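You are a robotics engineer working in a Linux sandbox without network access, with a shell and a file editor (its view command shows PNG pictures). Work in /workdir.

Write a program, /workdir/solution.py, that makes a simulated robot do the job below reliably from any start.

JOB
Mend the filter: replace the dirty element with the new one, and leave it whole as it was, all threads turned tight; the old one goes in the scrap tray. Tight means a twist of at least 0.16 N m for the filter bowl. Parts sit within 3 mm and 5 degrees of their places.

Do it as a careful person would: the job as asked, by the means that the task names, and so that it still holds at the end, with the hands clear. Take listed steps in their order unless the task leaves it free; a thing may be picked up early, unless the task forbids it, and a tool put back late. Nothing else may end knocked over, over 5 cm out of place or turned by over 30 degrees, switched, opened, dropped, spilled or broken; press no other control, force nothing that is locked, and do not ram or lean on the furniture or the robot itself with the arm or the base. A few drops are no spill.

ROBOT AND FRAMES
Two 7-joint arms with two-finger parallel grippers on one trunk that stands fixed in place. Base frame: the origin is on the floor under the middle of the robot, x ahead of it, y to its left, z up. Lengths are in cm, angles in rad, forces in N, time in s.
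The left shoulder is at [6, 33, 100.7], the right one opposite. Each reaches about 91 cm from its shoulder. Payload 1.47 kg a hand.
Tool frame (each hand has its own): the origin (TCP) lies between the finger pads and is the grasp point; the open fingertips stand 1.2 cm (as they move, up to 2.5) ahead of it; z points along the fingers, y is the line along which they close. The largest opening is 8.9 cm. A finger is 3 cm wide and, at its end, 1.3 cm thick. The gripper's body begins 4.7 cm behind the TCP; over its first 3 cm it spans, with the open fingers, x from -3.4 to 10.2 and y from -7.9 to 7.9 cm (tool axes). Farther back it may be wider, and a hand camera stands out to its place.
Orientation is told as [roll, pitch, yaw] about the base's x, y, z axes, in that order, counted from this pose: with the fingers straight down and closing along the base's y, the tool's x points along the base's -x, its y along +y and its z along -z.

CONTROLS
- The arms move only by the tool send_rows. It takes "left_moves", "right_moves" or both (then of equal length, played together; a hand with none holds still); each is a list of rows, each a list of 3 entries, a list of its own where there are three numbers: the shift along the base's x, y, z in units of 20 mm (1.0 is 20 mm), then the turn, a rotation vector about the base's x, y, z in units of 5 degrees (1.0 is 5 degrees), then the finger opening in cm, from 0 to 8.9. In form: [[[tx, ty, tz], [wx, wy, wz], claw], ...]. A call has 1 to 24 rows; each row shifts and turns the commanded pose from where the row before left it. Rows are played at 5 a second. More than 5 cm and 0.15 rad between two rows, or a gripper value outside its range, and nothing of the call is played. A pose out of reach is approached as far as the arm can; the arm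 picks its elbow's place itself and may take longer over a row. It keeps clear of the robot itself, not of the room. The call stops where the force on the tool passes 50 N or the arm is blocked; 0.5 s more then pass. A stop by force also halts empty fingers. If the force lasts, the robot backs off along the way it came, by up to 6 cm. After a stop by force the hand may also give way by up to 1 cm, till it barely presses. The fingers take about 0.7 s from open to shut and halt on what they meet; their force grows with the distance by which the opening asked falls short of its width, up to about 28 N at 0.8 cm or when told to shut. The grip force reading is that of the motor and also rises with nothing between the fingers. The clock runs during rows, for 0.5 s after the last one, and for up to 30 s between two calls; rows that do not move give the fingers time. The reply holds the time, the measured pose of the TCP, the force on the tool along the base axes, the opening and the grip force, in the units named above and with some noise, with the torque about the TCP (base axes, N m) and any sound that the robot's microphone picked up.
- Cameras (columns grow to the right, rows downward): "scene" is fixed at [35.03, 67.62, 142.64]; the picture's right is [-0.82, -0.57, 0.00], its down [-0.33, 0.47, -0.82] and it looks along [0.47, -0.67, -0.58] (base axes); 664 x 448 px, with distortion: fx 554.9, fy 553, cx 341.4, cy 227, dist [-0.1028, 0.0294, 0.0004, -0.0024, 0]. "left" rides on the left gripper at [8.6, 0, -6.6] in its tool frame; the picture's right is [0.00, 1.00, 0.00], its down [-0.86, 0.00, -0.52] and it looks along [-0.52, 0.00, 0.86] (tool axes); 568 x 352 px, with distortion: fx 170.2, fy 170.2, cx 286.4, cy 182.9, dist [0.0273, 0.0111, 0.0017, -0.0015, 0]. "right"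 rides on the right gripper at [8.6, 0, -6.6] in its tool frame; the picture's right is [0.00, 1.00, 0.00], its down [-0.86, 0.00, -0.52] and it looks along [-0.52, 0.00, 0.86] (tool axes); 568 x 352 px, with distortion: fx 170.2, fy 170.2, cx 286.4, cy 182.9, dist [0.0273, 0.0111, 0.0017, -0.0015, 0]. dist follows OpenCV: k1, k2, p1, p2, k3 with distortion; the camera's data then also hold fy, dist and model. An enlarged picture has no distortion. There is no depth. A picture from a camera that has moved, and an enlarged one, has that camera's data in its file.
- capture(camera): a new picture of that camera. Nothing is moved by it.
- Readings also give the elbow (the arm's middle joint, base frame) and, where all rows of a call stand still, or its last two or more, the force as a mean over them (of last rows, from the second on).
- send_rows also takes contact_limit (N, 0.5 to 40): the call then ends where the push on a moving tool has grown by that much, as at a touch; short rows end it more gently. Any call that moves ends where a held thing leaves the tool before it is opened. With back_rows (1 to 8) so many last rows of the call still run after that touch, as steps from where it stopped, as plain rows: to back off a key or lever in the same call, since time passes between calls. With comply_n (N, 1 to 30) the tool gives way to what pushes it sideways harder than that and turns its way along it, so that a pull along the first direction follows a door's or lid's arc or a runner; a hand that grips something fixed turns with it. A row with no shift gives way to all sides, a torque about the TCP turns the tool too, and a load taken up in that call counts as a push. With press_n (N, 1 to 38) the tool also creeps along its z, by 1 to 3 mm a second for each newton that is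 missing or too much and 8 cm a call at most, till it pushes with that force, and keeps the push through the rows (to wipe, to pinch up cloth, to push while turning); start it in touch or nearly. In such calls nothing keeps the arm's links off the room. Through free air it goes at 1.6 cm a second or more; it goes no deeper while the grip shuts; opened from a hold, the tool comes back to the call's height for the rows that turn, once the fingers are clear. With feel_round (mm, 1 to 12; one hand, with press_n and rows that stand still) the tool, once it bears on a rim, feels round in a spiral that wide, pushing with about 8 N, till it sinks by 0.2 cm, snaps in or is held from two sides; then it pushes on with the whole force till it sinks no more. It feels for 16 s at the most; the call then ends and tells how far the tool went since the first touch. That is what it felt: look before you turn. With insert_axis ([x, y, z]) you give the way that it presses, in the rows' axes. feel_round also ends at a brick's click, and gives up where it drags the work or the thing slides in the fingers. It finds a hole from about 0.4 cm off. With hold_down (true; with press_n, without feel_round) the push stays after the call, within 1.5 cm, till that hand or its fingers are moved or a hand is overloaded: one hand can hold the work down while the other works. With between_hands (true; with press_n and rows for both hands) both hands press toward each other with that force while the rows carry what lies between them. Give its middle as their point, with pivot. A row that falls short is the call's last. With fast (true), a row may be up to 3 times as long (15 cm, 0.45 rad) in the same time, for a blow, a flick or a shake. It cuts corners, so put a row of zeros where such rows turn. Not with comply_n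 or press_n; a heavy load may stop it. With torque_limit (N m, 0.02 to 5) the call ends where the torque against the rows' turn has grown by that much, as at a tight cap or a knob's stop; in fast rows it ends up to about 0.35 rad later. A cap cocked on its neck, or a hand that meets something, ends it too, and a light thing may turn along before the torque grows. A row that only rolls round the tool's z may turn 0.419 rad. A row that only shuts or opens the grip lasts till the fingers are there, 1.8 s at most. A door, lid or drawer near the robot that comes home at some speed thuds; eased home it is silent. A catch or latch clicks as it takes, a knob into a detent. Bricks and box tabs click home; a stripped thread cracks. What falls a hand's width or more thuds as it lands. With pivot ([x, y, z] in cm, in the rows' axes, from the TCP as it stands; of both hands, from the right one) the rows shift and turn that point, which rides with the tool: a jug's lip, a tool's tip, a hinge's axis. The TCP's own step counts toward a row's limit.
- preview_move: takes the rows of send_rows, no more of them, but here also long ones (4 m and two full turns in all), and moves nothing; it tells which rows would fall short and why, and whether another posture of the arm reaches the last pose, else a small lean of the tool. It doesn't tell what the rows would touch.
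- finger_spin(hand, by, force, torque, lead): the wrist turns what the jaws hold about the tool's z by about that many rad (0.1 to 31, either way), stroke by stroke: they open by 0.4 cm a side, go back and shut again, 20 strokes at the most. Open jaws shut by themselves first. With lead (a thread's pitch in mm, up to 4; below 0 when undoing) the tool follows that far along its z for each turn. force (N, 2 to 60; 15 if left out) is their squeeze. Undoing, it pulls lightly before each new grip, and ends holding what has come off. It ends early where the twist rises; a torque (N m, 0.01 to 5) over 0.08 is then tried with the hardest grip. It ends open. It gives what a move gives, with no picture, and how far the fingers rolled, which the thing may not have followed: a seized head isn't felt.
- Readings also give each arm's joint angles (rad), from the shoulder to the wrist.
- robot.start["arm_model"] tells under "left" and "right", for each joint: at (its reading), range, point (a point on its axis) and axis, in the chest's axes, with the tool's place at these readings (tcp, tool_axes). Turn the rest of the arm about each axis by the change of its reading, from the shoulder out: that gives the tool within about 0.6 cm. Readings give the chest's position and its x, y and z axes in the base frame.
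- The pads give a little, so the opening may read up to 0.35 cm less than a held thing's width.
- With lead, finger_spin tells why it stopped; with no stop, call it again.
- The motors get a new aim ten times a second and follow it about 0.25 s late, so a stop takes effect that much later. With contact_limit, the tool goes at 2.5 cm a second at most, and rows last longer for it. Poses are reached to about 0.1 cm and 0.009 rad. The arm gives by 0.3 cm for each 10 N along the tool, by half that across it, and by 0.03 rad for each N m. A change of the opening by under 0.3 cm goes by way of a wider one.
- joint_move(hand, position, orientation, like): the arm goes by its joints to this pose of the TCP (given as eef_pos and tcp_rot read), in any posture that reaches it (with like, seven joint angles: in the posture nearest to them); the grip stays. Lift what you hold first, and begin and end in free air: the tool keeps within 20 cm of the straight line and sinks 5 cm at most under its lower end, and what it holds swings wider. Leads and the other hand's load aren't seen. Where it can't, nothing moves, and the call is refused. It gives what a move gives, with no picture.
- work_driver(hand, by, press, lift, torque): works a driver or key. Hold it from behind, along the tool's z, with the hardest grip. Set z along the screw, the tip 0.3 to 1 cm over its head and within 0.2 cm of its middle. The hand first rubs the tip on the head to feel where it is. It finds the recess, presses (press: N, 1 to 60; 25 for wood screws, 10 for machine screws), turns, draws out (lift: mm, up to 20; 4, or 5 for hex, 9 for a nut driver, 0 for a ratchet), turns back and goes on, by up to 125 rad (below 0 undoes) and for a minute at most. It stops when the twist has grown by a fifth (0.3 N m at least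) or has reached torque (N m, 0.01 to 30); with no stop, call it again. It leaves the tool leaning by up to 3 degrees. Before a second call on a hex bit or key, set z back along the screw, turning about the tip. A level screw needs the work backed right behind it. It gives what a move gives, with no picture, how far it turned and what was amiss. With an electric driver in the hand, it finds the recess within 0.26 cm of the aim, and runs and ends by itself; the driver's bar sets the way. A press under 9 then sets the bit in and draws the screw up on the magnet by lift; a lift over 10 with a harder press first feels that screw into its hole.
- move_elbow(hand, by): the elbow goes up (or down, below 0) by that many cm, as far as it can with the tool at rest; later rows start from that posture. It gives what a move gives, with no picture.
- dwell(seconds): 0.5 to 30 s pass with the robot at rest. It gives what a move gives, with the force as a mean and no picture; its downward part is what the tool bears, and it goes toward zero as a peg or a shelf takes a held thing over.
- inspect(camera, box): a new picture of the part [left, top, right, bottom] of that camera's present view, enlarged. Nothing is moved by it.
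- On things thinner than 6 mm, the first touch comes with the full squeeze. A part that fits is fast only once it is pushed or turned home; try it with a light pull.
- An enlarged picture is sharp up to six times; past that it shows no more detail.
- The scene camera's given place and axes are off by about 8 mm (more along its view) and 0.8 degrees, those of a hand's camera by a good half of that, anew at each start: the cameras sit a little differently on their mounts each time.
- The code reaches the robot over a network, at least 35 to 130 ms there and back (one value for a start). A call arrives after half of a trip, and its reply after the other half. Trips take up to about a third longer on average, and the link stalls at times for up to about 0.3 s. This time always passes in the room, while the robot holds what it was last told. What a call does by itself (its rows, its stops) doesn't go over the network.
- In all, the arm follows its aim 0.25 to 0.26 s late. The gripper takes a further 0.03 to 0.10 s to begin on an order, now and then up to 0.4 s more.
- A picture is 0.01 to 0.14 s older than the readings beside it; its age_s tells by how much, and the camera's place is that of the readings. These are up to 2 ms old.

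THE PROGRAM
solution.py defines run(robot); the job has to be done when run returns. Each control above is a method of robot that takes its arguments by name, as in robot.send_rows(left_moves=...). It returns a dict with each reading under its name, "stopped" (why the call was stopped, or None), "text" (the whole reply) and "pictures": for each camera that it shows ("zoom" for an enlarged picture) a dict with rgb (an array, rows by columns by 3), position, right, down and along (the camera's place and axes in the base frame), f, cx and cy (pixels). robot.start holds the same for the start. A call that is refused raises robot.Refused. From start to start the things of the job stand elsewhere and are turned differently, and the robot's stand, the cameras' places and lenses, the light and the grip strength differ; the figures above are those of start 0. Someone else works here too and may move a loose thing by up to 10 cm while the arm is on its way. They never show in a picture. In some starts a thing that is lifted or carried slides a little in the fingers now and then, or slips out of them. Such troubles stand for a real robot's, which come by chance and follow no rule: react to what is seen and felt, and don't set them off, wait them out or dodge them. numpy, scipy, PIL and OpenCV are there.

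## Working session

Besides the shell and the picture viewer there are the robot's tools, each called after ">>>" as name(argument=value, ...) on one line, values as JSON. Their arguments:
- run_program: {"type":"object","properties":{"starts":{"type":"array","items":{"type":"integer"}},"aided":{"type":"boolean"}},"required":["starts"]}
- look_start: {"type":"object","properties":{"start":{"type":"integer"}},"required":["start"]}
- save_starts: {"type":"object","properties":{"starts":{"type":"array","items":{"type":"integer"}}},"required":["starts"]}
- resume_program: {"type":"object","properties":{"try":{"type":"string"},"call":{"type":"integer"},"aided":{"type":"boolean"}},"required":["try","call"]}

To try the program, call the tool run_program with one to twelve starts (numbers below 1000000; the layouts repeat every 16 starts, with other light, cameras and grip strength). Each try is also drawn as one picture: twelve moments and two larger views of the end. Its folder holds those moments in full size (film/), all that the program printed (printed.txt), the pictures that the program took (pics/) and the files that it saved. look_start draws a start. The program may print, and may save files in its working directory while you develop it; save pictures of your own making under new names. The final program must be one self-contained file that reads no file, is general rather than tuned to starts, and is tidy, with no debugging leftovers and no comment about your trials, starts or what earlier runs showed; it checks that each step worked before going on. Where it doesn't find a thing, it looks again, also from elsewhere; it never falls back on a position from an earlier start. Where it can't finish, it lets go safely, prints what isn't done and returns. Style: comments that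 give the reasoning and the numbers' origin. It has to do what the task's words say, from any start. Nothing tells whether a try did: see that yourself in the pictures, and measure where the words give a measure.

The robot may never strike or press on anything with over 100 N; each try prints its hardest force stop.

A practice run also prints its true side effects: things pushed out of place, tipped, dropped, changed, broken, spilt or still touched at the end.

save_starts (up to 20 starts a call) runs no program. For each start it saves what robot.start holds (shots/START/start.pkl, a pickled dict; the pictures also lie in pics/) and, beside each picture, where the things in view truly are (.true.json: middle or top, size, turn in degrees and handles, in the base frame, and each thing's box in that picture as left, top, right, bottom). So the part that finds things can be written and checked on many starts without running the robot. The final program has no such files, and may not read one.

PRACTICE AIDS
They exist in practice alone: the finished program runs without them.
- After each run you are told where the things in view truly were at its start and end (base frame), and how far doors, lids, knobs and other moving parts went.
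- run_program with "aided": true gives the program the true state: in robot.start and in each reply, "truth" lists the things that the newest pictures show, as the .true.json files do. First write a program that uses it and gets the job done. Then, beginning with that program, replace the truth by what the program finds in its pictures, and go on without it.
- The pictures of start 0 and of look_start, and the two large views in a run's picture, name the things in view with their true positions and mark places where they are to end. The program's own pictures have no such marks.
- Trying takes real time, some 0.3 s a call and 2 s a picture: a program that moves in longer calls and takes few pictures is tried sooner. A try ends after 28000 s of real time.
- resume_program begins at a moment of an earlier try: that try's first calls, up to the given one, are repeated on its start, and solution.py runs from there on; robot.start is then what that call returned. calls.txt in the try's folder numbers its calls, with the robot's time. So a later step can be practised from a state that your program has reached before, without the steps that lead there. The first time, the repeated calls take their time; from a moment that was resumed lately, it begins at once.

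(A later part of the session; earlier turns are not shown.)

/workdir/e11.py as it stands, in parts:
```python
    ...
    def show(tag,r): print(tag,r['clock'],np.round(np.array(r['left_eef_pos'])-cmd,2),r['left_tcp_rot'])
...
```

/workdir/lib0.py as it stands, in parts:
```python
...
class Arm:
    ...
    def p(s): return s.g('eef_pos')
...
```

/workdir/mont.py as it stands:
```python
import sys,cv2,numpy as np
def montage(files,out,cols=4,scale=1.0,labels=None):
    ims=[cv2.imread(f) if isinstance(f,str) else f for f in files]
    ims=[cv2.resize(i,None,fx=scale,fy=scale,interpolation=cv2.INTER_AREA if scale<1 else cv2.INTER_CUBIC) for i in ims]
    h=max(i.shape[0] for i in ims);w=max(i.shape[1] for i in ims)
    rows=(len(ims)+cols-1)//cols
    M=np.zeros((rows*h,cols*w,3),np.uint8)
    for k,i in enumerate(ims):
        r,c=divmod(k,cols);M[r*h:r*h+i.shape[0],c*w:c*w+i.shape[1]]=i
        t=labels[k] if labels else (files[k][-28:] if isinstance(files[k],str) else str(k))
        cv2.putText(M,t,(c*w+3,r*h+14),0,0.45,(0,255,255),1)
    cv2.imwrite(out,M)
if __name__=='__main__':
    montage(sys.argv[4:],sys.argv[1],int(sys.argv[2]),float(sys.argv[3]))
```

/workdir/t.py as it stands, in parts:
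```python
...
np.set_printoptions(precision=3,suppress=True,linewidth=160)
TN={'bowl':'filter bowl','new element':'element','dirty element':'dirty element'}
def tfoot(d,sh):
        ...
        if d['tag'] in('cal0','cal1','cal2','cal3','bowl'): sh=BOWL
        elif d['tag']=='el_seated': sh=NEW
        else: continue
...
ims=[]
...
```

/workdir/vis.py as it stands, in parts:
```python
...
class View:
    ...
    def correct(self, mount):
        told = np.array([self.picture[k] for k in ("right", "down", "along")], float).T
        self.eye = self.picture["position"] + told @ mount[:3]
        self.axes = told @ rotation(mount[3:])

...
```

View /workdir/runs/013_start21/film.png

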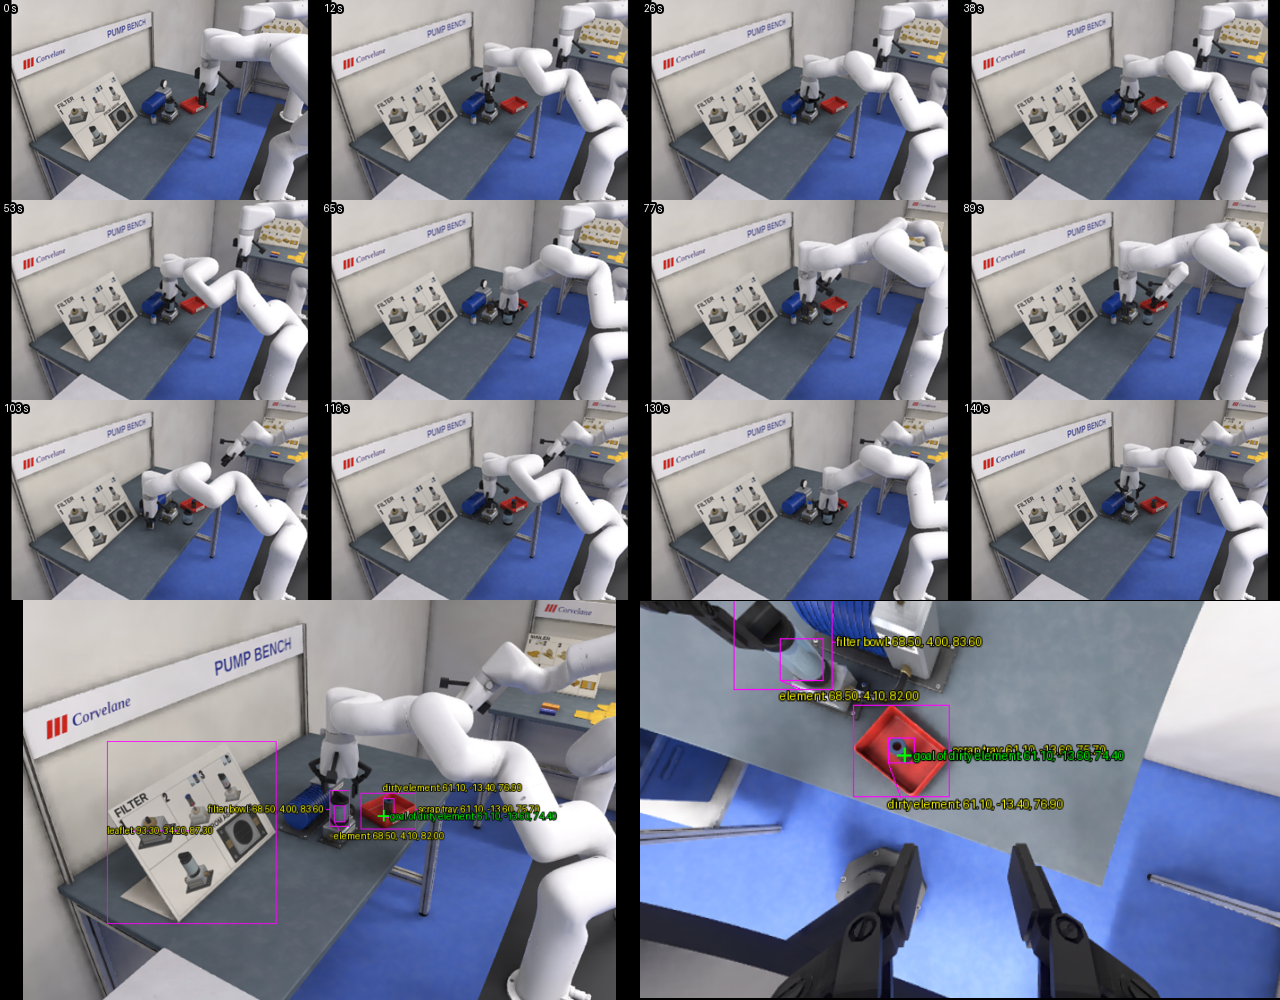

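```bash
cd /workdir && mkdir -p old && mv e?.py e1?.py vis.py t.py old/ && cat > src/a_head.py <<'E'
"""Replace the element of a vacuum filter.

The bowl is unscrewed and stood on the bench, the dirty element goes into the
scrap tray, the new one onto the spigot, and the bowl is screwed on again.
Every part is found with the hand cameras by fitting its outline, is looked at
again just before it is touched, and is set down by touch.

Lengths are in cm, angles in rad, forces in N and twists in N m; all are in the
base frame unless said otherwise.
"""
import itertools
import math
from collections import namedtuple

import cv2
import numpy as np
from scipy import ndimage
from scipy.spatial.transform import Rotation

UP = np.array([0.0, 0.0, 1.0])
TURN = 2 * math.pi


class Failed(Exception):
    """A step cannot be finished."""


class Upset(Exception):
    """A part has left the fingers or a move was stopped: look again and go on from there."""


# ---------------------------------------------------------------------------
# Geometry
# ---------------------------------------------------------------------------

def norm(v):
    return np.linalg.norm(v, axis=-1)


def unit(v):
    return v / np.maximum(norm(v), 1e-9)[..., None]


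def dot(a, b):
    return np.sum(a * b, axis=-1)


def apart(a, b):
    """Horizontal distance."""
    return norm((a - b)[..., :2])


def level(angle):
    """The horizontal unit vector with this bearing."""
    return np.stack([np.cos(angle), np.sin(angle), np.zeros_like(angle)], -1)


def bearing(v):
    return math.atan2(v[1], v[0])


def wrap(angle, period=TURN):
    return (angle + period / 2) % period - period / 2


def at_height(p, z):
    return np.array([p[0], p[1], z])


def rotation(vector):
    return Rotation.from_rotvec(vector).as_matrix()


def swing(a, b):
    """The shortest rotation vector that turns direction a into direction b."""
    normal = np.cross(a, b + [1e-7, 0, 0])
    return unit(normal) * math.atan2(norm(normal), dot(a, b))


def grid(*ranges):
    """All combinations of the values, one to a row."""
    return np.stack(np.meshgrid(*ranges, indexing="ij"), -1).reshape(-1, len(ranges))


def around(reach, step):
    count = round(reach / step)
    return np.arange(-count, count + 1) * step


class Frame(namedtuple("Frame", "origin axes")):
    """A pose. A part's origin is the middle of its foot and its z points to its top."""

    @property
    def z(self):
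        return self.axes[:, 2]

    def place(self, points):
        return self.origin + np.asarray(points) @ self.axes.T

    def __matmul__(self, inner):
        return Frame(self.place(inner.origin), self.axes @ inner.axes)

    def inverse(self):
        return Frame(-self.origin @ self.axes, self.axes.T)

    def shifted(self, by):
        return Frame(self.origin + by, self.axes)

    def turned(self, vector, pivot=None):
        pivot = self.origin if pivot is None else pivot
        turn = rotation(vector)
        return Frame(pivot + turn @ (self.origin - pivot), turn @ self.axes)

    def moved_to(self, origin, z):
        return Frame(origin, rotation(swing(self.z, z)) @ self.axes)


def upright(foot, yaw=0.0):
    return Frame(foot, rotation(UP * yaw))


Box = namedtuple("Box", "frame low high")


def distance(points, boxes):
    """From each point to the nearest box; below zero inside one."""
    nearest = np.full(points.shape[:-1], np.inf)
    for frame, low, high in boxes:
        local = (points - frame.origin) @ frame.axes
        out = np.maximum(low - local, local - high)
        nearest = np.minimum(nearest, norm(np.maximum(out, 0)) + np.minimum(out.max(-1), 0))
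    return nearest


def fill(low, high, step=2.0):
    """Points all through a box, its corners among them."""
    return grid(*[np.linspace(a, b, math.ceil(abs(b - a) / step) + 1) for a, b in zip(low, high)])

E
cat > src/b_things.py <<'E'

# ---------------------------------------------------------------------------
# The things of the job; their sizes were measured in enlarged pictures
# ---------------------------------------------------------------------------

# Each part is a cylinder with two coloured bands, and is known by their four rims. A rim has
# a height over the foot, a radius, and the side (+1 is up) on which its band lies; an outer
# rim also bounds an end face.
Rim = namedtuple("Rim", "height radius side outer")
# holds: how far over the foot the TCP may grip it, the firmest hold first.
Shape = namedtuple("Shape", "name length radius colour rims holds")

BOWL = Shape("bowl", 9.0, 2.7, "black",
             (Rim(0.0, 2.7, 1, True), Rim(1.33, 2.59, -1, False),
              Rim(6.43, 2.58, 1, False), Rim(7.12, 2.55, -1, True)), (5.1,))
CAPS = (Rim(0.02, 1.55, 1, True), Rim(0.52, 1.45, -1, False),
        Rim(4.55, 1.53, 1, False), Rim(4.9, 1.54, -1, True))
NEW = Shape("new element", 5.0, 1.55, "bright blue", CAPS, (4.2, 5.2))
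OLD = Shape("dirty element", 5.0, 1.55, "dull blue", CAPS, (4.2, 5.2))

# The step in a colour's layer (see View.layer) that makes a clear edge: about a third of
# that between a band and the grey bench.
EDGE = {"black": 0.35, "bright blue": 0.18, "dull blue": 0.08}

BOWL_SEAT = 4.5     # the tight bowl's foot, over the bench
BOSS_TOP = 5.5      # the brass boss, on which an element stands
SPIGOT_TOP = 7.1
PITCH = 0.2         # of the bowl's thread
THREAD_TURNS = 3
TRAY_SIZE = np.array([14.0, 11.0])
TRAY_RIM = 3.5
TRAY_FLOOR = 0.4

# The fixed machine as boxes (low corner, high corner). The origin is on the bench under the
# filter's axis, and x points from there squarely at the motor.
MACHINE = np.array([
    [(-4.6, -6.0, 0), (4.6, 6.0, BOWL_SEAT)],       # filter head with its ports
    [(-2.2, -2.2, 0), (2.2, 2.2, BOSS_TOP)],
    [(-0.7, -0.7, 0), (0.7, 0.7, SPIGOT_TOP)],
    [(-1.0, -15.0, 0), (9.0, -5.0, 4.5)],           # hose
    [(7.0, -21.0, 0), (20.0, 7.0, 0.8)],            # the pump's plate
    [(9.0, -19.0, 0), (18.0, 5.3, 10.5)],           # motor and pump
    [(11.0, -18.0, 0), (14.5, -12.0, 16.5)],        # gauge
    [(20.0, -80.0, 0), (60.0, 80.0, 27.0)],         # behind the pump stands the card: keep out
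])
MOTOR = np.array([13.3, -2.0, 5.5])                 # the middle of the blue motor

E
cat > src/c_vision.py <<'E'

# ---------------------------------------------------------------------------
# Seeing
# ---------------------------------------------------------------------------

def finger_boxes(opening):
    """The fingers and their links as (low, high) corners in the tool frame."""
    # The tips swing forward as they shut, from 1.2 to 2.5 cm ahead of the TCP.
    tip = 2.5 - 1.3 * (opening / 8.9) ** 2
    gap = opening / 2
    one = np.array([[(-1.5, gap, -2.5), (1.5, gap + 1.3, tip)],
                    [(-1.8, gap + 0.3, -7.0), (1.8, gap + 3.3, -1.2)]])
    return np.concatenate([one, one * (1, -1, 1)])


class View:
    """A hand camera's picture, with the camera's place corrected by the hand's calibration."""

    def __init__(self, picture, hand):
        self.picture, self.hand = picture, hand
        self.tool, self.opening = hand.tool, hand.width
        self.told = Frame(np.array(picture["position"], float),
                          np.array([picture[k] for k in ("right", "down", "along")], float).T)
        self.layers = {}

    @property
    def camera(self):
        return self.told @ self.hand.mount

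    def project(self, points):
        """Column and row of each point."""
        pic, camera = self.picture, self.camera
        local = (points - camera.origin) @ camera.axes
        depth = np.maximum(local[..., 2], 1e-3)
        x, y = np.clip(local[..., 0] / depth, -3, 3), np.clip(local[..., 1] / depth, -3, 3)
        if "dist" in pic:
            k1, k2, p1, p2, k3 = pic["dist"]
            r2 = x * x + y * y
            gain = 1 + r2 * (k1 + r2 * (k2 + r2 * k3))
            x, y = (x * gain + 2 * p1 * x * y + p2 * (r2 + 2 * x * x),
                    y * gain + 2 * p2 * x * y + p1 * (r2 + 2 * y * y))
        return pic["f"] * x + pic["cx"], pic.get("fy", pic["f"]) * y + pic["cy"]

    def pixel(self, point):
        """The size of a pixel at that point."""
        return max(dot(point - self.camera.origin, self.camera.z), 1.0) / self.picture["f"]

    def layer(self, colour):
        """How much each pixel has of the colour, as ratios, which the light hardly changes."""
        if colour not in self.layers:
            smooth = cv2.GaussianBlur(self.picture["rgb"].astype(np.float32), (0, 0), 0.7)
            r, g, b = smooth.transpose(2, 0, 1)
            # The added 15 and 30 keep the grain of dark pixels down.
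            if colour == "black":
                self.layers[colour] = -np.log((r + g + b) / 3 + 15)
            elif colour == "red":
                self.layers[colour] = (r - (g + b) / 2) / (r + (g + b) / 2 + 30)
            else:
                self.layers[colour] = (b - r) / (b + r + 30)
        return self.layers[colour]

    def sample(self, image, points):
        column, row = self.project(points)
        return ndimage.map_coordinates(image, [row, column], order=1, cval=np.nan)

    def sees(self, points):
        """Which points are in the picture and not behind the gripper."""
        column, row = self.project(points)
        rows, columns = self.picture["rgb"].shape[:2]
        seen = (column > 2) & (column < columns - 3) & (row > 2) & (row < rows - 3)
        eye = self.tool.inverse().place(self.camera.origin)
        ray = self.tool.inverse().place(points) - eye + 1e-9
        for low, high in [*finger_boxes(self.opening), ((-3.4, -8, -12), (3.4, 8, -4.7))]:
            a, b = (low - eye) / ray, (high - eye) / ray
            enter, leave = np.minimum(a, b).max(-1), np.maximum(a, b).min(-1)
            seen &= (enter > leave) | (enter > 1) | (leave < 0)
        return seen


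def outline(shape, foot, axis, eye, count):
    """Points on the edges of a part's bands as seen from the eye, for one pose or many.

    Also gives, for each, the direction across the edge into the band, and whether it shows.
    """
    foot, axis = foot[..., None, :], axis[..., None, :]
    above = dot(eye - foot, axis)
    aside = eye - foot - above[..., None] * axis + 1e-6
    toward = unit(aside)
    across = np.cross(axis, toward)
    # The wall shows as far round as the line of sight grazes it; end on, it does not show.
    graze = np.arccos(np.minimum(1, shape.radius / norm(aside)))
    wall = graze > 0.4
    spread = np.linspace(-1, 1, count)
    points, normals, shown = [], [], []
    for rim in shape.rims:
        # Of an end that faces the eye the far half is an edge; of other rims the near half.
        face = rim.outer & ((above - rim.height) * rim.side < 0)
        angle = np.where(face, math.pi + spread * (math.pi - graze), spread * graze * 0.85)
        radial = np.cos(angle)[..., None] * toward + np.sin(angle)[..., None] * across
        point = foot + rim.height * axis + rim.radius * radial
        normal = unit(np.cross(np.cross(axis, radial), point - eye))
        points.append(point)
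        normals.append(normal * np.sign(dot(normal, rim.side * axis - rim.outer * radial))[..., None])
        shown.append(np.broadcast_to(face | wall, angle.shape))
    flanks = np.repeat([-1, 1], count // 8)
    share = np.tile(np.linspace(0, 1, count // 8 + 2)[1:-1], 2)[:, None]
    for low, high in (shape.rims[:2], shape.rims[2:]):
        angle = graze * flanks
        radial = np.cos(angle)[..., None] * toward + np.sin(angle)[..., None] * across
        height = low.height + share * (high.height - low.height)
        points.append(foot + height * axis + max(low.radius, high.radius) * radial)
        normals.append(-radial)
        shown.append(np.broadcast_to(wall, angle.shape))
    return np.concatenate(points, -2), np.concatenate(normals, -2), np.concatenate(shown, -1)


def contrast(view, shape, feet, axes, offset):
    """For many poses, how well the picture steps into the part's colour along their outline."""
    layer, scores = view.layer(shape.colour), []
    for first in range(0, len(feet), 4000):
        batch = slice(first, first + 4000)
        points, normals, shown = outline(shape, feet[batch], axes[batch], view.camera.origin, 9)
        step = view.sample(layer, points + offset * normals) - view.sample(layer, points - offset * normals)
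        step = np.nan_to_num(np.tanh(step / EDGE[shape.colour])) * shown
        # A lone ring, seen end on, is weaker evidence than a whole outline.
        scores.append(step.sum(-1) / np.maximum(shown.sum(-1), 18))
    return np.concatenate(scores)


def edges(view, shape, pose, reach):
    """Search across the outline for the picture's edges.

    Gives the outline's points in sight, their normals, and how far along these an edge lies
    (nan where there is none).
    """
    points, normals, shown = outline(shape, pose.origin, pose.z, view.camera.origin, 32)
    shown = shown & view.sees(points)
    points, normals = points[shown], normals[shown]
    step = view.pixel(middle(shape, pose)) / 2
    steps = around(max(reach, 3 * step) + 4 * step, step)
    profile = view.sample(view.layer(shape.colour), points[:, None] + steps[:, None] * normals[:, None])
    rise = np.nan_to_num(profile[:, 8:] - profile[:, :-8]) / EDGE[shape.colour]
    steps = steps[4:-4]
    # Take the nearest strong rise, and place it by its centre of weight.
    peak = np.argmax(np.tanh(rise / 3) * np.exp(-0.5 * (steps / steps[-1]) ** 2), axis=1)
    near = np.abs(np.arange(len(steps)) - peak[:, None]) <= 4
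    strength = (rise * near).max(1, initial=0)
    weight = np.maximum(rise - 0.5 * strength[:, None], 0) * near + 1e-9
    shift = (weight * steps).sum(1) / weight.sum(1)
    return points, normals, np.where(strength > 0.5, shift, np.nan)


def middle(shape, pose):
    return pose.origin + pose.z * shape.length / 2


def play(shift, turn=(0, 0, 0), axes=np.eye(3)):
    """How far a pose may be off: likely shifts along and turns about the axes, as six twists."""
    return np.diag([*shift, *turn]) @ np.kron(np.eye(2), axes.T)


def fit(views, shape, pose, free, calibrate=False):
    """Move a part's pose, within its play, until its outline lies on the edges in the views.

    With calibrate, the camera's place on the hand is fitted too. Gives the pose and the share
    of the outline that lies on an edge.
    """
    hand = views[0].hand
    # A hand camera is off by about 0.5 cm and 0.008 rad.
    loose = play((0.5,) * 3, (0.008,) * 3) * calibrate
    # Unknowns, each in units of its likely size: 6 of the part, 6 of the camera, and 1 for
    # blur, which makes all bands look wider or narrower (by some 0.03 cm).
    total = np.zeros(13)
    for reach in (0.4, 0.25, 0.15, 0.1, 0.1):
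        slopes, shifts = [], []
        for view in views:
            points, normals, shift = edges(view, shape, pose, reach)
            eye, axes = view.camera
            by_part = np.hstack([normals, np.cross(points - middle(shape, pose), normals)])
            by_camera = -np.hstack([normals @ axes, np.cross(points - eye, normals) @ axes])
            slopes.append(np.hstack([by_part @ free.T, by_camera @ loose, np.full((len(shift), 1), 0.03)]))
            shifts.append(shift)
        slopes, shifts = np.concatenate(slopes), np.concatenate(shifts)
        found = ~np.isnan(shifts)
        slopes, shifts = slopes[found], shifts[found]
        change = np.zeros(13)
        total[12] = 0
        for _ in range(5):
            # Stray edges count for little. Neighbours err alike, so each counts as 0.15 cm off.
            weight = 1 / (1 + ((shifts - slopes @ change) / (reach / 3)) ** 2) / 0.15 ** 2
            change = np.linalg.solve(slopes.T @ (slopes * weight[:, None]) + np.eye(13),
                                     slopes.T @ (weight * shifts) - total)
        total += change
        twist, correction = change[:6] @ free, change[6:12] @ loose
        pose = pose.turned(twist[3:], middle(shape, pose)).shifted(twist[:3])
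        hand.mount = hand.mount @ Frame(correction[:3], rotation(correction[3:]))
    close = np.abs(shifts - slopes @ change) < max(0.06, views[0].pixel(middle(shape, pose)))
    return pose, close.sum() / max(len(found), 40)


def align(view, shape, pose, twists):
    """The best of the poses that these twists (shift, turn about the middle) lead to."""
    axes = Rotation.from_rotvec(twists[:, 3:]).apply(pose.z)
    feet = middle(shape, pose) + twists[:, :3] - axes * shape.length / 2
    best = np.argmax(contrast(view, shape, feet, axes, 0.15))
    return pose.moved_to(feet[best], axes[best])

E
cat > dev.py <<'E'
import glob,pickle,os,sys
def source(): return ''.join(open(f).read() for f in sorted(glob.glob('/workdir/src/*.py')))
exec(compile(source(),'/workdir/_all.py','exec'));open('/workdir/_all.py','w').write(source())
np.set_printoptions(precision=2,suppress=True,linewidth=170)
from mont import montage
class FH:
    def __init__(s,p=None,R=None,w=8.9): s.mount=Frame(np.zeros(3),np.eye(3));s.tool=Frame(p,R);s.width=w
def mkview(d,key='zoom',hand=None):
    hand=hand or FH();hand.tool=Frame(np.array(d['p']),np.array(d['R']));hand.width=float(d['w']);return View(d[key],hand)
TN={'bowl':'filter bowl','new element':'element','dirty element':'dirty element'}
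def tpose(d,sh): return upright(np.array(d['truth'][TN[sh.name]]['centre'])-[0,0,sh.length/2])
def overlay(v,sh,pose):
    im=np.ascontiguousarray(v.picture['rgb'][:,:,::-1]).copy();p,n,s=edges(v,sh,pose,.1)
    for u,w,ss in zip(*v.project(p),s): cv2.circle(im,(int(round(u)),int(round(w))),1,(0,255,0) if abs(ss)<.06 else (0,0,255),-1)
    return im
def drawbox(im,v,box,c=(0,255,255)):
    P=box.frame.place(grid(*zip(box.low,box.high)))
    for i in range(8):
        for b in(1,2,4):
            if not i&b:
                L=P[i]+np.linspace(0,1,12)[:,None]*(P[i|b]-P[i]);u,w=v.project(L)
                if ((L-v.camera.origin)@v.camera.z).min()>1: cv2.polylines(im,[np.c_[u,w].round().astype(np.int32)],False,c,1,cv2.LINE_AA)
E
cat > t2.py <<'E'
from dev import *
M=pickle.load(open('data/mounts.pk','rb'))
D=pickle.load(open('data/16.pkl','rb'));h=FH();h.mount=Frame(M[0][:3],rotation(M[0][3:]));ims=[]
for d in D:
    if d['tag'] in('survey1','cal0','cal1','cal2','cal3','el_in_hand'):
        v=mkview(d,'wide',h);im=v.picture['rgb'][:,:,::-1].copy()
        for lo,hi in MACHINE[:-1]: drawbox(im,v,Box(upright(np.array([68.5,4,74])),lo,hi))
        ims.append(im)
montage(ims,'v/a.png',2,1.5)
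E
python3 t2.py
```

```text
(no output)
```

View /workdir/v/a.png

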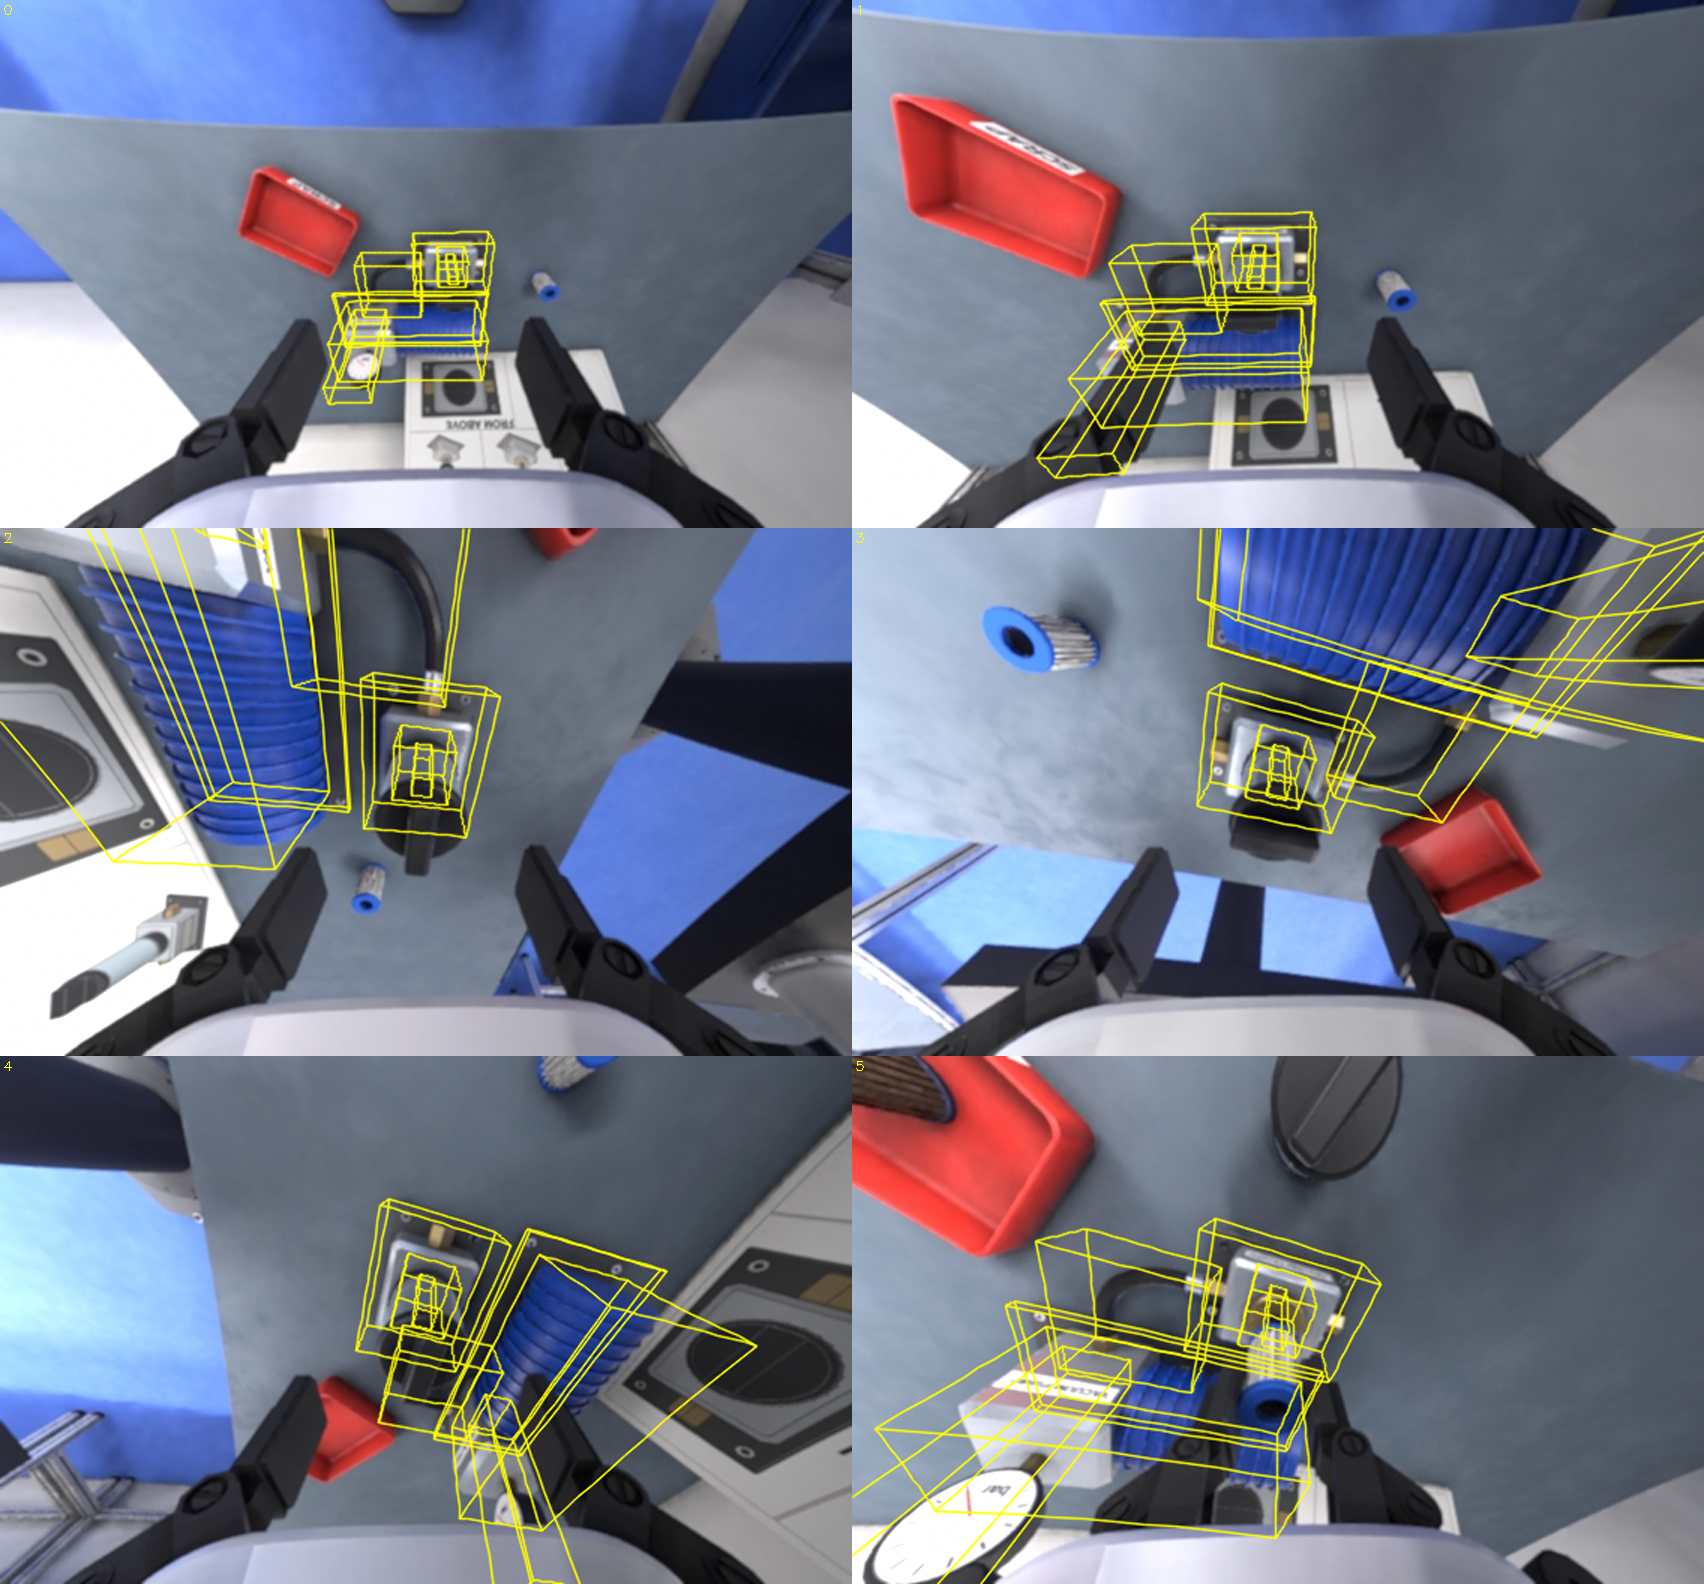

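```bash
cd /workdir && cat > t2.py <<'E'
from dev import *
M=pickle.load(open('data/mounts.pk','rb'))
D=pickle.load(open('data/16.pkl','rb'));h=FH();h.mount=Frame(M[0][:3],rotation(M[0][3:]));ims=[];lab=[]
S=14
for tag,z in (('el_seated',.4),('cal3',.4),('el_seated',4.5),('survey1',10.),('el_in_hand',10.),('cal2',5.3)):
    d=[d for d in D if d['tag']==tag][0]
    v=mkview(d,'wide',h)
    xs=np.arange(-8,22,1/S);ys=np.arange(10,-24,-1/S)
    P=np.stack([*np.meshgrid(xs+68.5,ys+4),np.full((len(ys),len(xs)),74+z)],-1)
    u,w=v.project(P);im=cv2.remap(v.picture['rgb'][:,:,::-1].copy(),u.astype('f'),w.astype('f'),cv2.INTER_CUBIC)
    for x in range(-5,22,5): cv2.line(im,((x+8)*S,0),((x+8)*S,999),(0,255,255),1);cv2.putText(im,str(x),((x+8)*S+2,30),0,.4,(0,0,255))
    for y in range(-20,10,5): cv2.line(im,(0,(10-y)*S),(999,(10-y)*S),(0,255,255),1);cv2.putText(im,str(y),(2,(10-y)*S-2),0,.4,(0,0,255))
    ims.append(im);lab.append(f'{tag} z{z}')
montage(ims,'v/a.png',3,1.2,lab)
E
python3 t2.py
```

```text
(no output)
```

View /workdir/v/a.png

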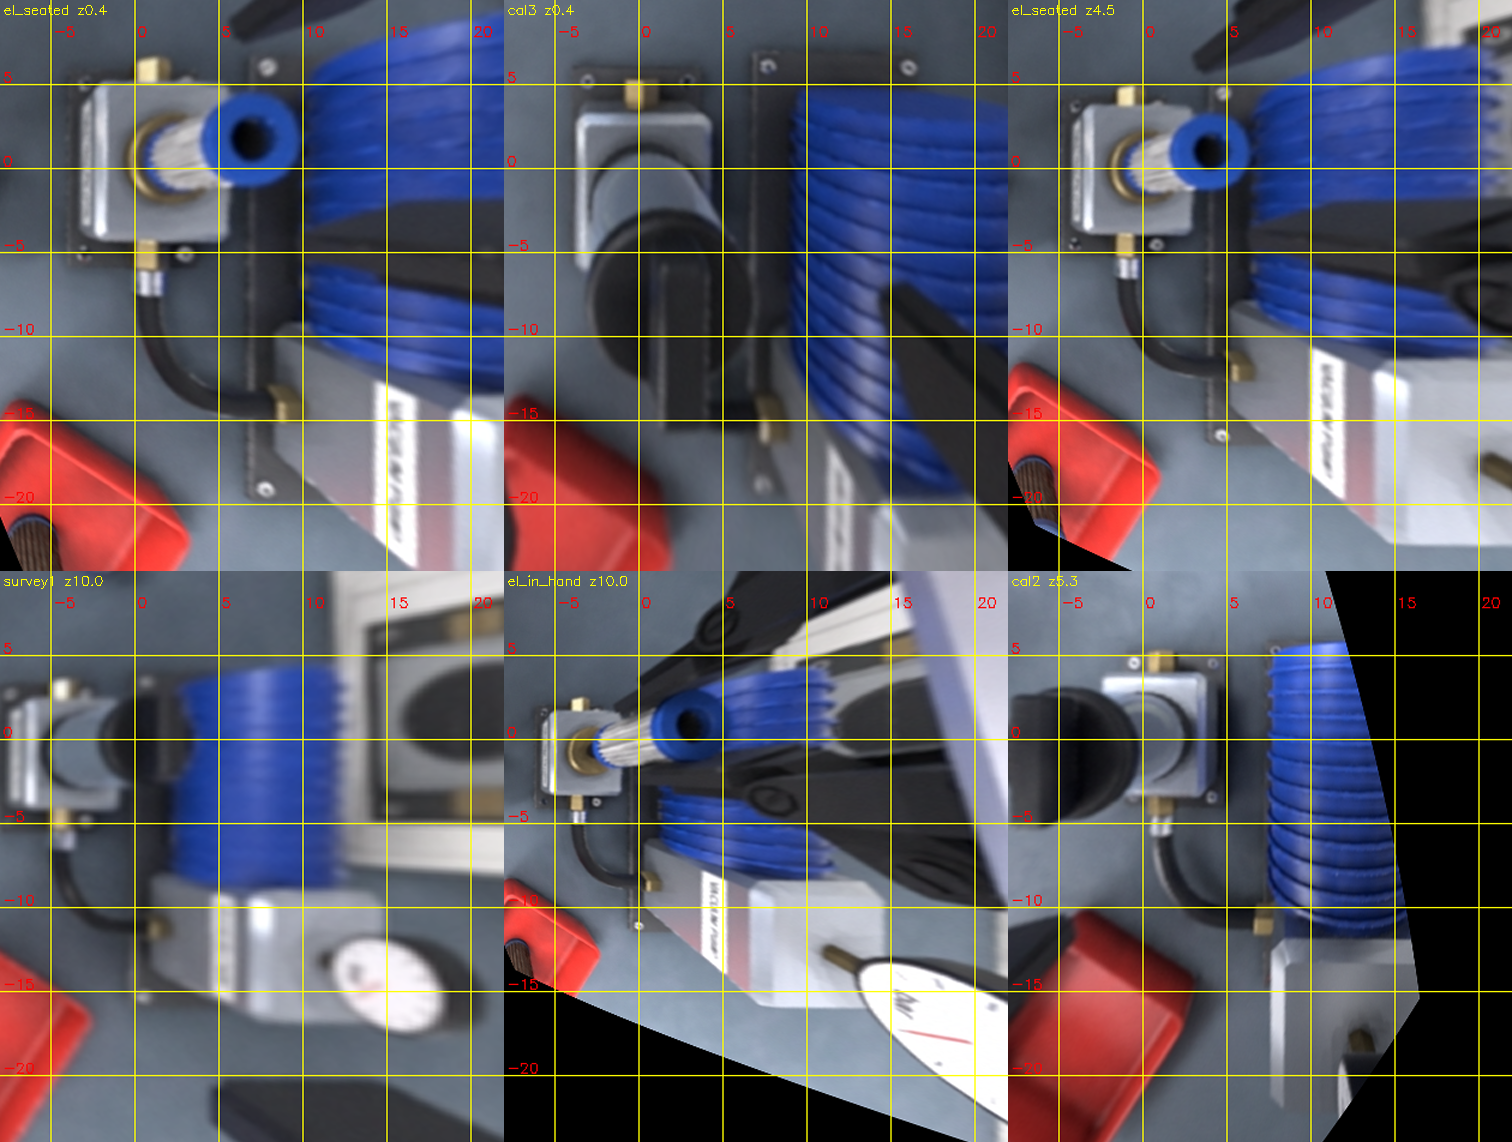

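```bash
cd /workdir && python3 - <<'E'
s=open('src/b_things.py').read()
a=s.index('MACHINE = np.array([');
s=s[:a]+'''MACHINE = np.array([
    [(-4.0, -6.0, 0), (4.0, 6.0, 0.5)],             # the filter's plate
    [(-3.3, -4.0, 0), (3.3, 4.0, BOWL_SEAT)],       # its head
    [(-1.0, -7.0, 0), (1.0, 5.5, 3.6)],             # its ports
    [(-2.2, -2.2, 0), (2.2, 2.2, BOSS_TOP)],
    [(-0.7, -0.7, 0), (0.7, 0.7, SPIGOT_TOP)],
    [(-0.7, -14.0, 0), (8.0, -7.0, 3.6)],           # hose
    [(7.0, -20.0, 0), (17.0, 7.0, 0.5)],            # the pump's plate
    [(7.7, -17.2, 0), (16.3, 5.3, 9.5)],            # motor and pump
    [(10.5, -16.5, 0), (13.8, -10.3, 16.4)],        # gauge
    [(20.0, -80.0, 0), (60.0, 80.0, 27.0)],         # the card stands behind the pump: keep out
])
MOTOR = np.array([12.0, -2.0, 4.8])                 # the middle of the blue motor

'''
open('src/b_things.py','w').write(s)
E
cat >> src/c_vision.py <<'E'

def candidates(view, shape, feet, axes, count):
    """The best few of these poses, no two of them near each other."""
    middles = feet + axes * shape.length / 2
    seen = view.sees(middles)
    feet, axes, middles = feet[seen], axes[seen], middles[seen]
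    if not len(feet):
        return
    scores = contrast(view, shape, feet, axes, 0.3)
    for _ in range(count):
        best = np.argmax(scores)
        if scores[best] < 0.25:
            return
        yield upright(feet[best]).moved_to(feet[best], axes[best])
        scores[apart(middles, middles[best]) < shape.radius] = 0


def red_patch(view):
    """The largest red patch, filled out to its hull: the tray with its label and contents."""
    red = (view.layer("red") > 0.25).astype(np.uint8)
    contours, _ = cv2.findContours(red, cv2.RETR_EXTERNAL, cv2.CHAIN_APPROX_SIMPLE)
    # A finger may cut the tray in two, so all pieces of some size count.
    least = max([60] + [cv2.contourArea(c) / 8 for c in contours])
    pieces = [c for c in contours if cv2.contourArea(c) >= least]
    patch = np.zeros(red.shape, np.float32)
    if pieces:
        cv2.fillConvexPoly(patch, cv2.convexHull(np.concatenate(pieces)), 1.0)
    return patch


def tray_in(views, benches):
    """The tray's pose, or None. Of several heights of the bench, the one that fits best is taken.

    A spot belongs to the tray if in all views both the bench there and the rim over it fall
    into the red patch. At the right height these spots make a rectangle of the tray's size.
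    """
    patches = [red_patch(view) for view in views]
    spots = views[0].tool.origin * (1, 1, 0) + grid(around(40, 0.4), around(56, 0.4), [0])
    best, least = None, 1.5
    for bench in benches:
        inside = spots
        for (view, patch), z in itertools.product(zip(views, patches), (bench + TRAY_RIM, bench)):
            # The walls slope a little, so the floor is smaller than the rim.
            widened = patch if z > bench else ndimage.maximum_filter(patch, 5)
            inside = inside[view.sample(widened, inside + z * UP) > 0.5]
        if len(inside) < 100:
            continue
        centre, size, degrees = cv2.minAreaRect(inside[:, :2].astype(np.float32))
        misfit = norm(np.sort(size)[::-1] - TRAY_SIZE)
        if misfit < least:
            yaw = math.radians(degrees + (90 if size[0] < size[1] else 0))
            best, least = upright(at_height(centre, bench), yaw), misfit
    return best

E
cat > t2.py <<'E'
from dev import *
import time
M=pickle.load(open('data/mounts.pk','rb'))
for k,f in enumerate(sorted(glob.glob('data/*.pkl'))):
    D={d['tag']:d for d in pickle.load(open(f,'rb'))}
    T=D['over_tray']['truth']['scrap tray'];c=np.array(T['centre'])-[0,0,1.7]
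    vs=[mkview(D[t],'wide') for t in('survey0','survey1')]
    def e(r): return None if r is None else (r.origin-c,round(math.degrees(wrap(bearing(r.axes[:,0])-math.radians(T['yaw']),math.pi))))
    t=time.time();r=tray_in(vs,np.arange(55,95,.5));t=time.time()-t
    print(f,e(r),round(t,1),[e(tray_in([mkview(D[t],'wide')],[74.])) for t in('survey1','over_tray','in_tray')])
E
python3 t2.py
```

```text
data/16.pkl (array([-0.04, -1.55, -1.5 ]), 0) 1.4 [(array([-0.57, -0.23,  0.  ]), 0), (array([ 0.29, -0.25,  0.  ]), 0), (array([ 0.21, -0.29,  0.  ]), 0)]
data/17.pkl (array([0.35, 0.7 , 0.5 ]), 0) 1.3 [(array([0.43, 0.19, 0.  ]), 0), (array([ 0.73, -0.52,  0.  ]), 1), (array([ 0.16, -0.65,  0.  ]), 1)]
data/18.pkl (array([-0.39,  0.98,  0.5 ]), 1) 1.0 [(array([-0.22,  0.67,  0.  ]), 1), (array([ 0.25, -0.  ,  0.  ]), -2), (array([ 0.24, -0.15,  0.  ]), 1)]
data/19.pkl (array([-0.57,  1.08,  0.  ]), -1) 1.1 [(array([-0.57,  0.82,  0.  ]), -1), (array([ 0.65, -0.1 ,  0.  ]), 5), (array([ 0.17, -0.06,  0.  ]), -1)]
data/20.pkl (array([ 0.2 ,  0.35, -0.5 ]), 0) 1.1 [(array([-0.16,  0.29,  0.  ]), 0), (array([0.24, 0.22, 0.  ]), 2), (array([-0.14,  0.16,  0.  ]), 0)]
data/21.pkl (array([-0.69,  0.43,  0.5 ]), 0) 1.0 [(array([-0.51,  0.14,  0.  ]), 0), (array([ 0.04, -0.26,  0.  ]), 0), (array([-0.04, -0.23,  0.  ]), -1)]
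data/22.pkl (array([-0.61,  0.14,  0.  ]), 0) 1.0 [(array([-0.75,  0.09,  0.  ]), 0), (array([ 0.73, -0.06,  0.  ]), -2), (array([ 0.64, -0.22,  0.  ]), -1)]
data/23.pkl (array([-0.5 ,  0.21,  0.  ]), -1) 1.1 [(array([-0.53,  0.03,  0.  ]), 1), (array([0.12, 0.19, 0.  ]), 1), (array([0.31, 0.27, 0.  ]), 1)]
data/24.pkl (array([ 0.34, -0.28,  0.5 ]), 0) 1.1 [(array([ 0.4 , -0.62,  0.  ]), 0), (array([0.67, 0.16, 0.  ]), -3), (array([ 0.5 , -0.06,  0.  ]), -1)]
data/25.pkl (array([0.18, 0.82, 0.  ]), 1) 1.0 [(array([0.17, 0.57, 0.  ]), 3), (array([-0.05,  0.12,  0.  ]), 3), (array([-0.38,  0.01,  0.  ]), 3)]
data/26.pkl (array([-0.23,  0.8 ,  0.5 ]), 0) 0.9 [(array([-0.07,  0.49,  0.  ]), 0), (array([-0.08,  0.35,  0.  ]), 1), (array([0.03, 0.6 , 0.  ]), 1)]
data/27.pkl (array([-0.44,  0.69,  0.5 ]), 0) 1.0 [(array([-0.22,  0.19,  0.  ]), 0), (array([0.57, 0.01, 0.  ]), -3), (array([ 0.27, -0.06,  0.  ]), 0)]
```

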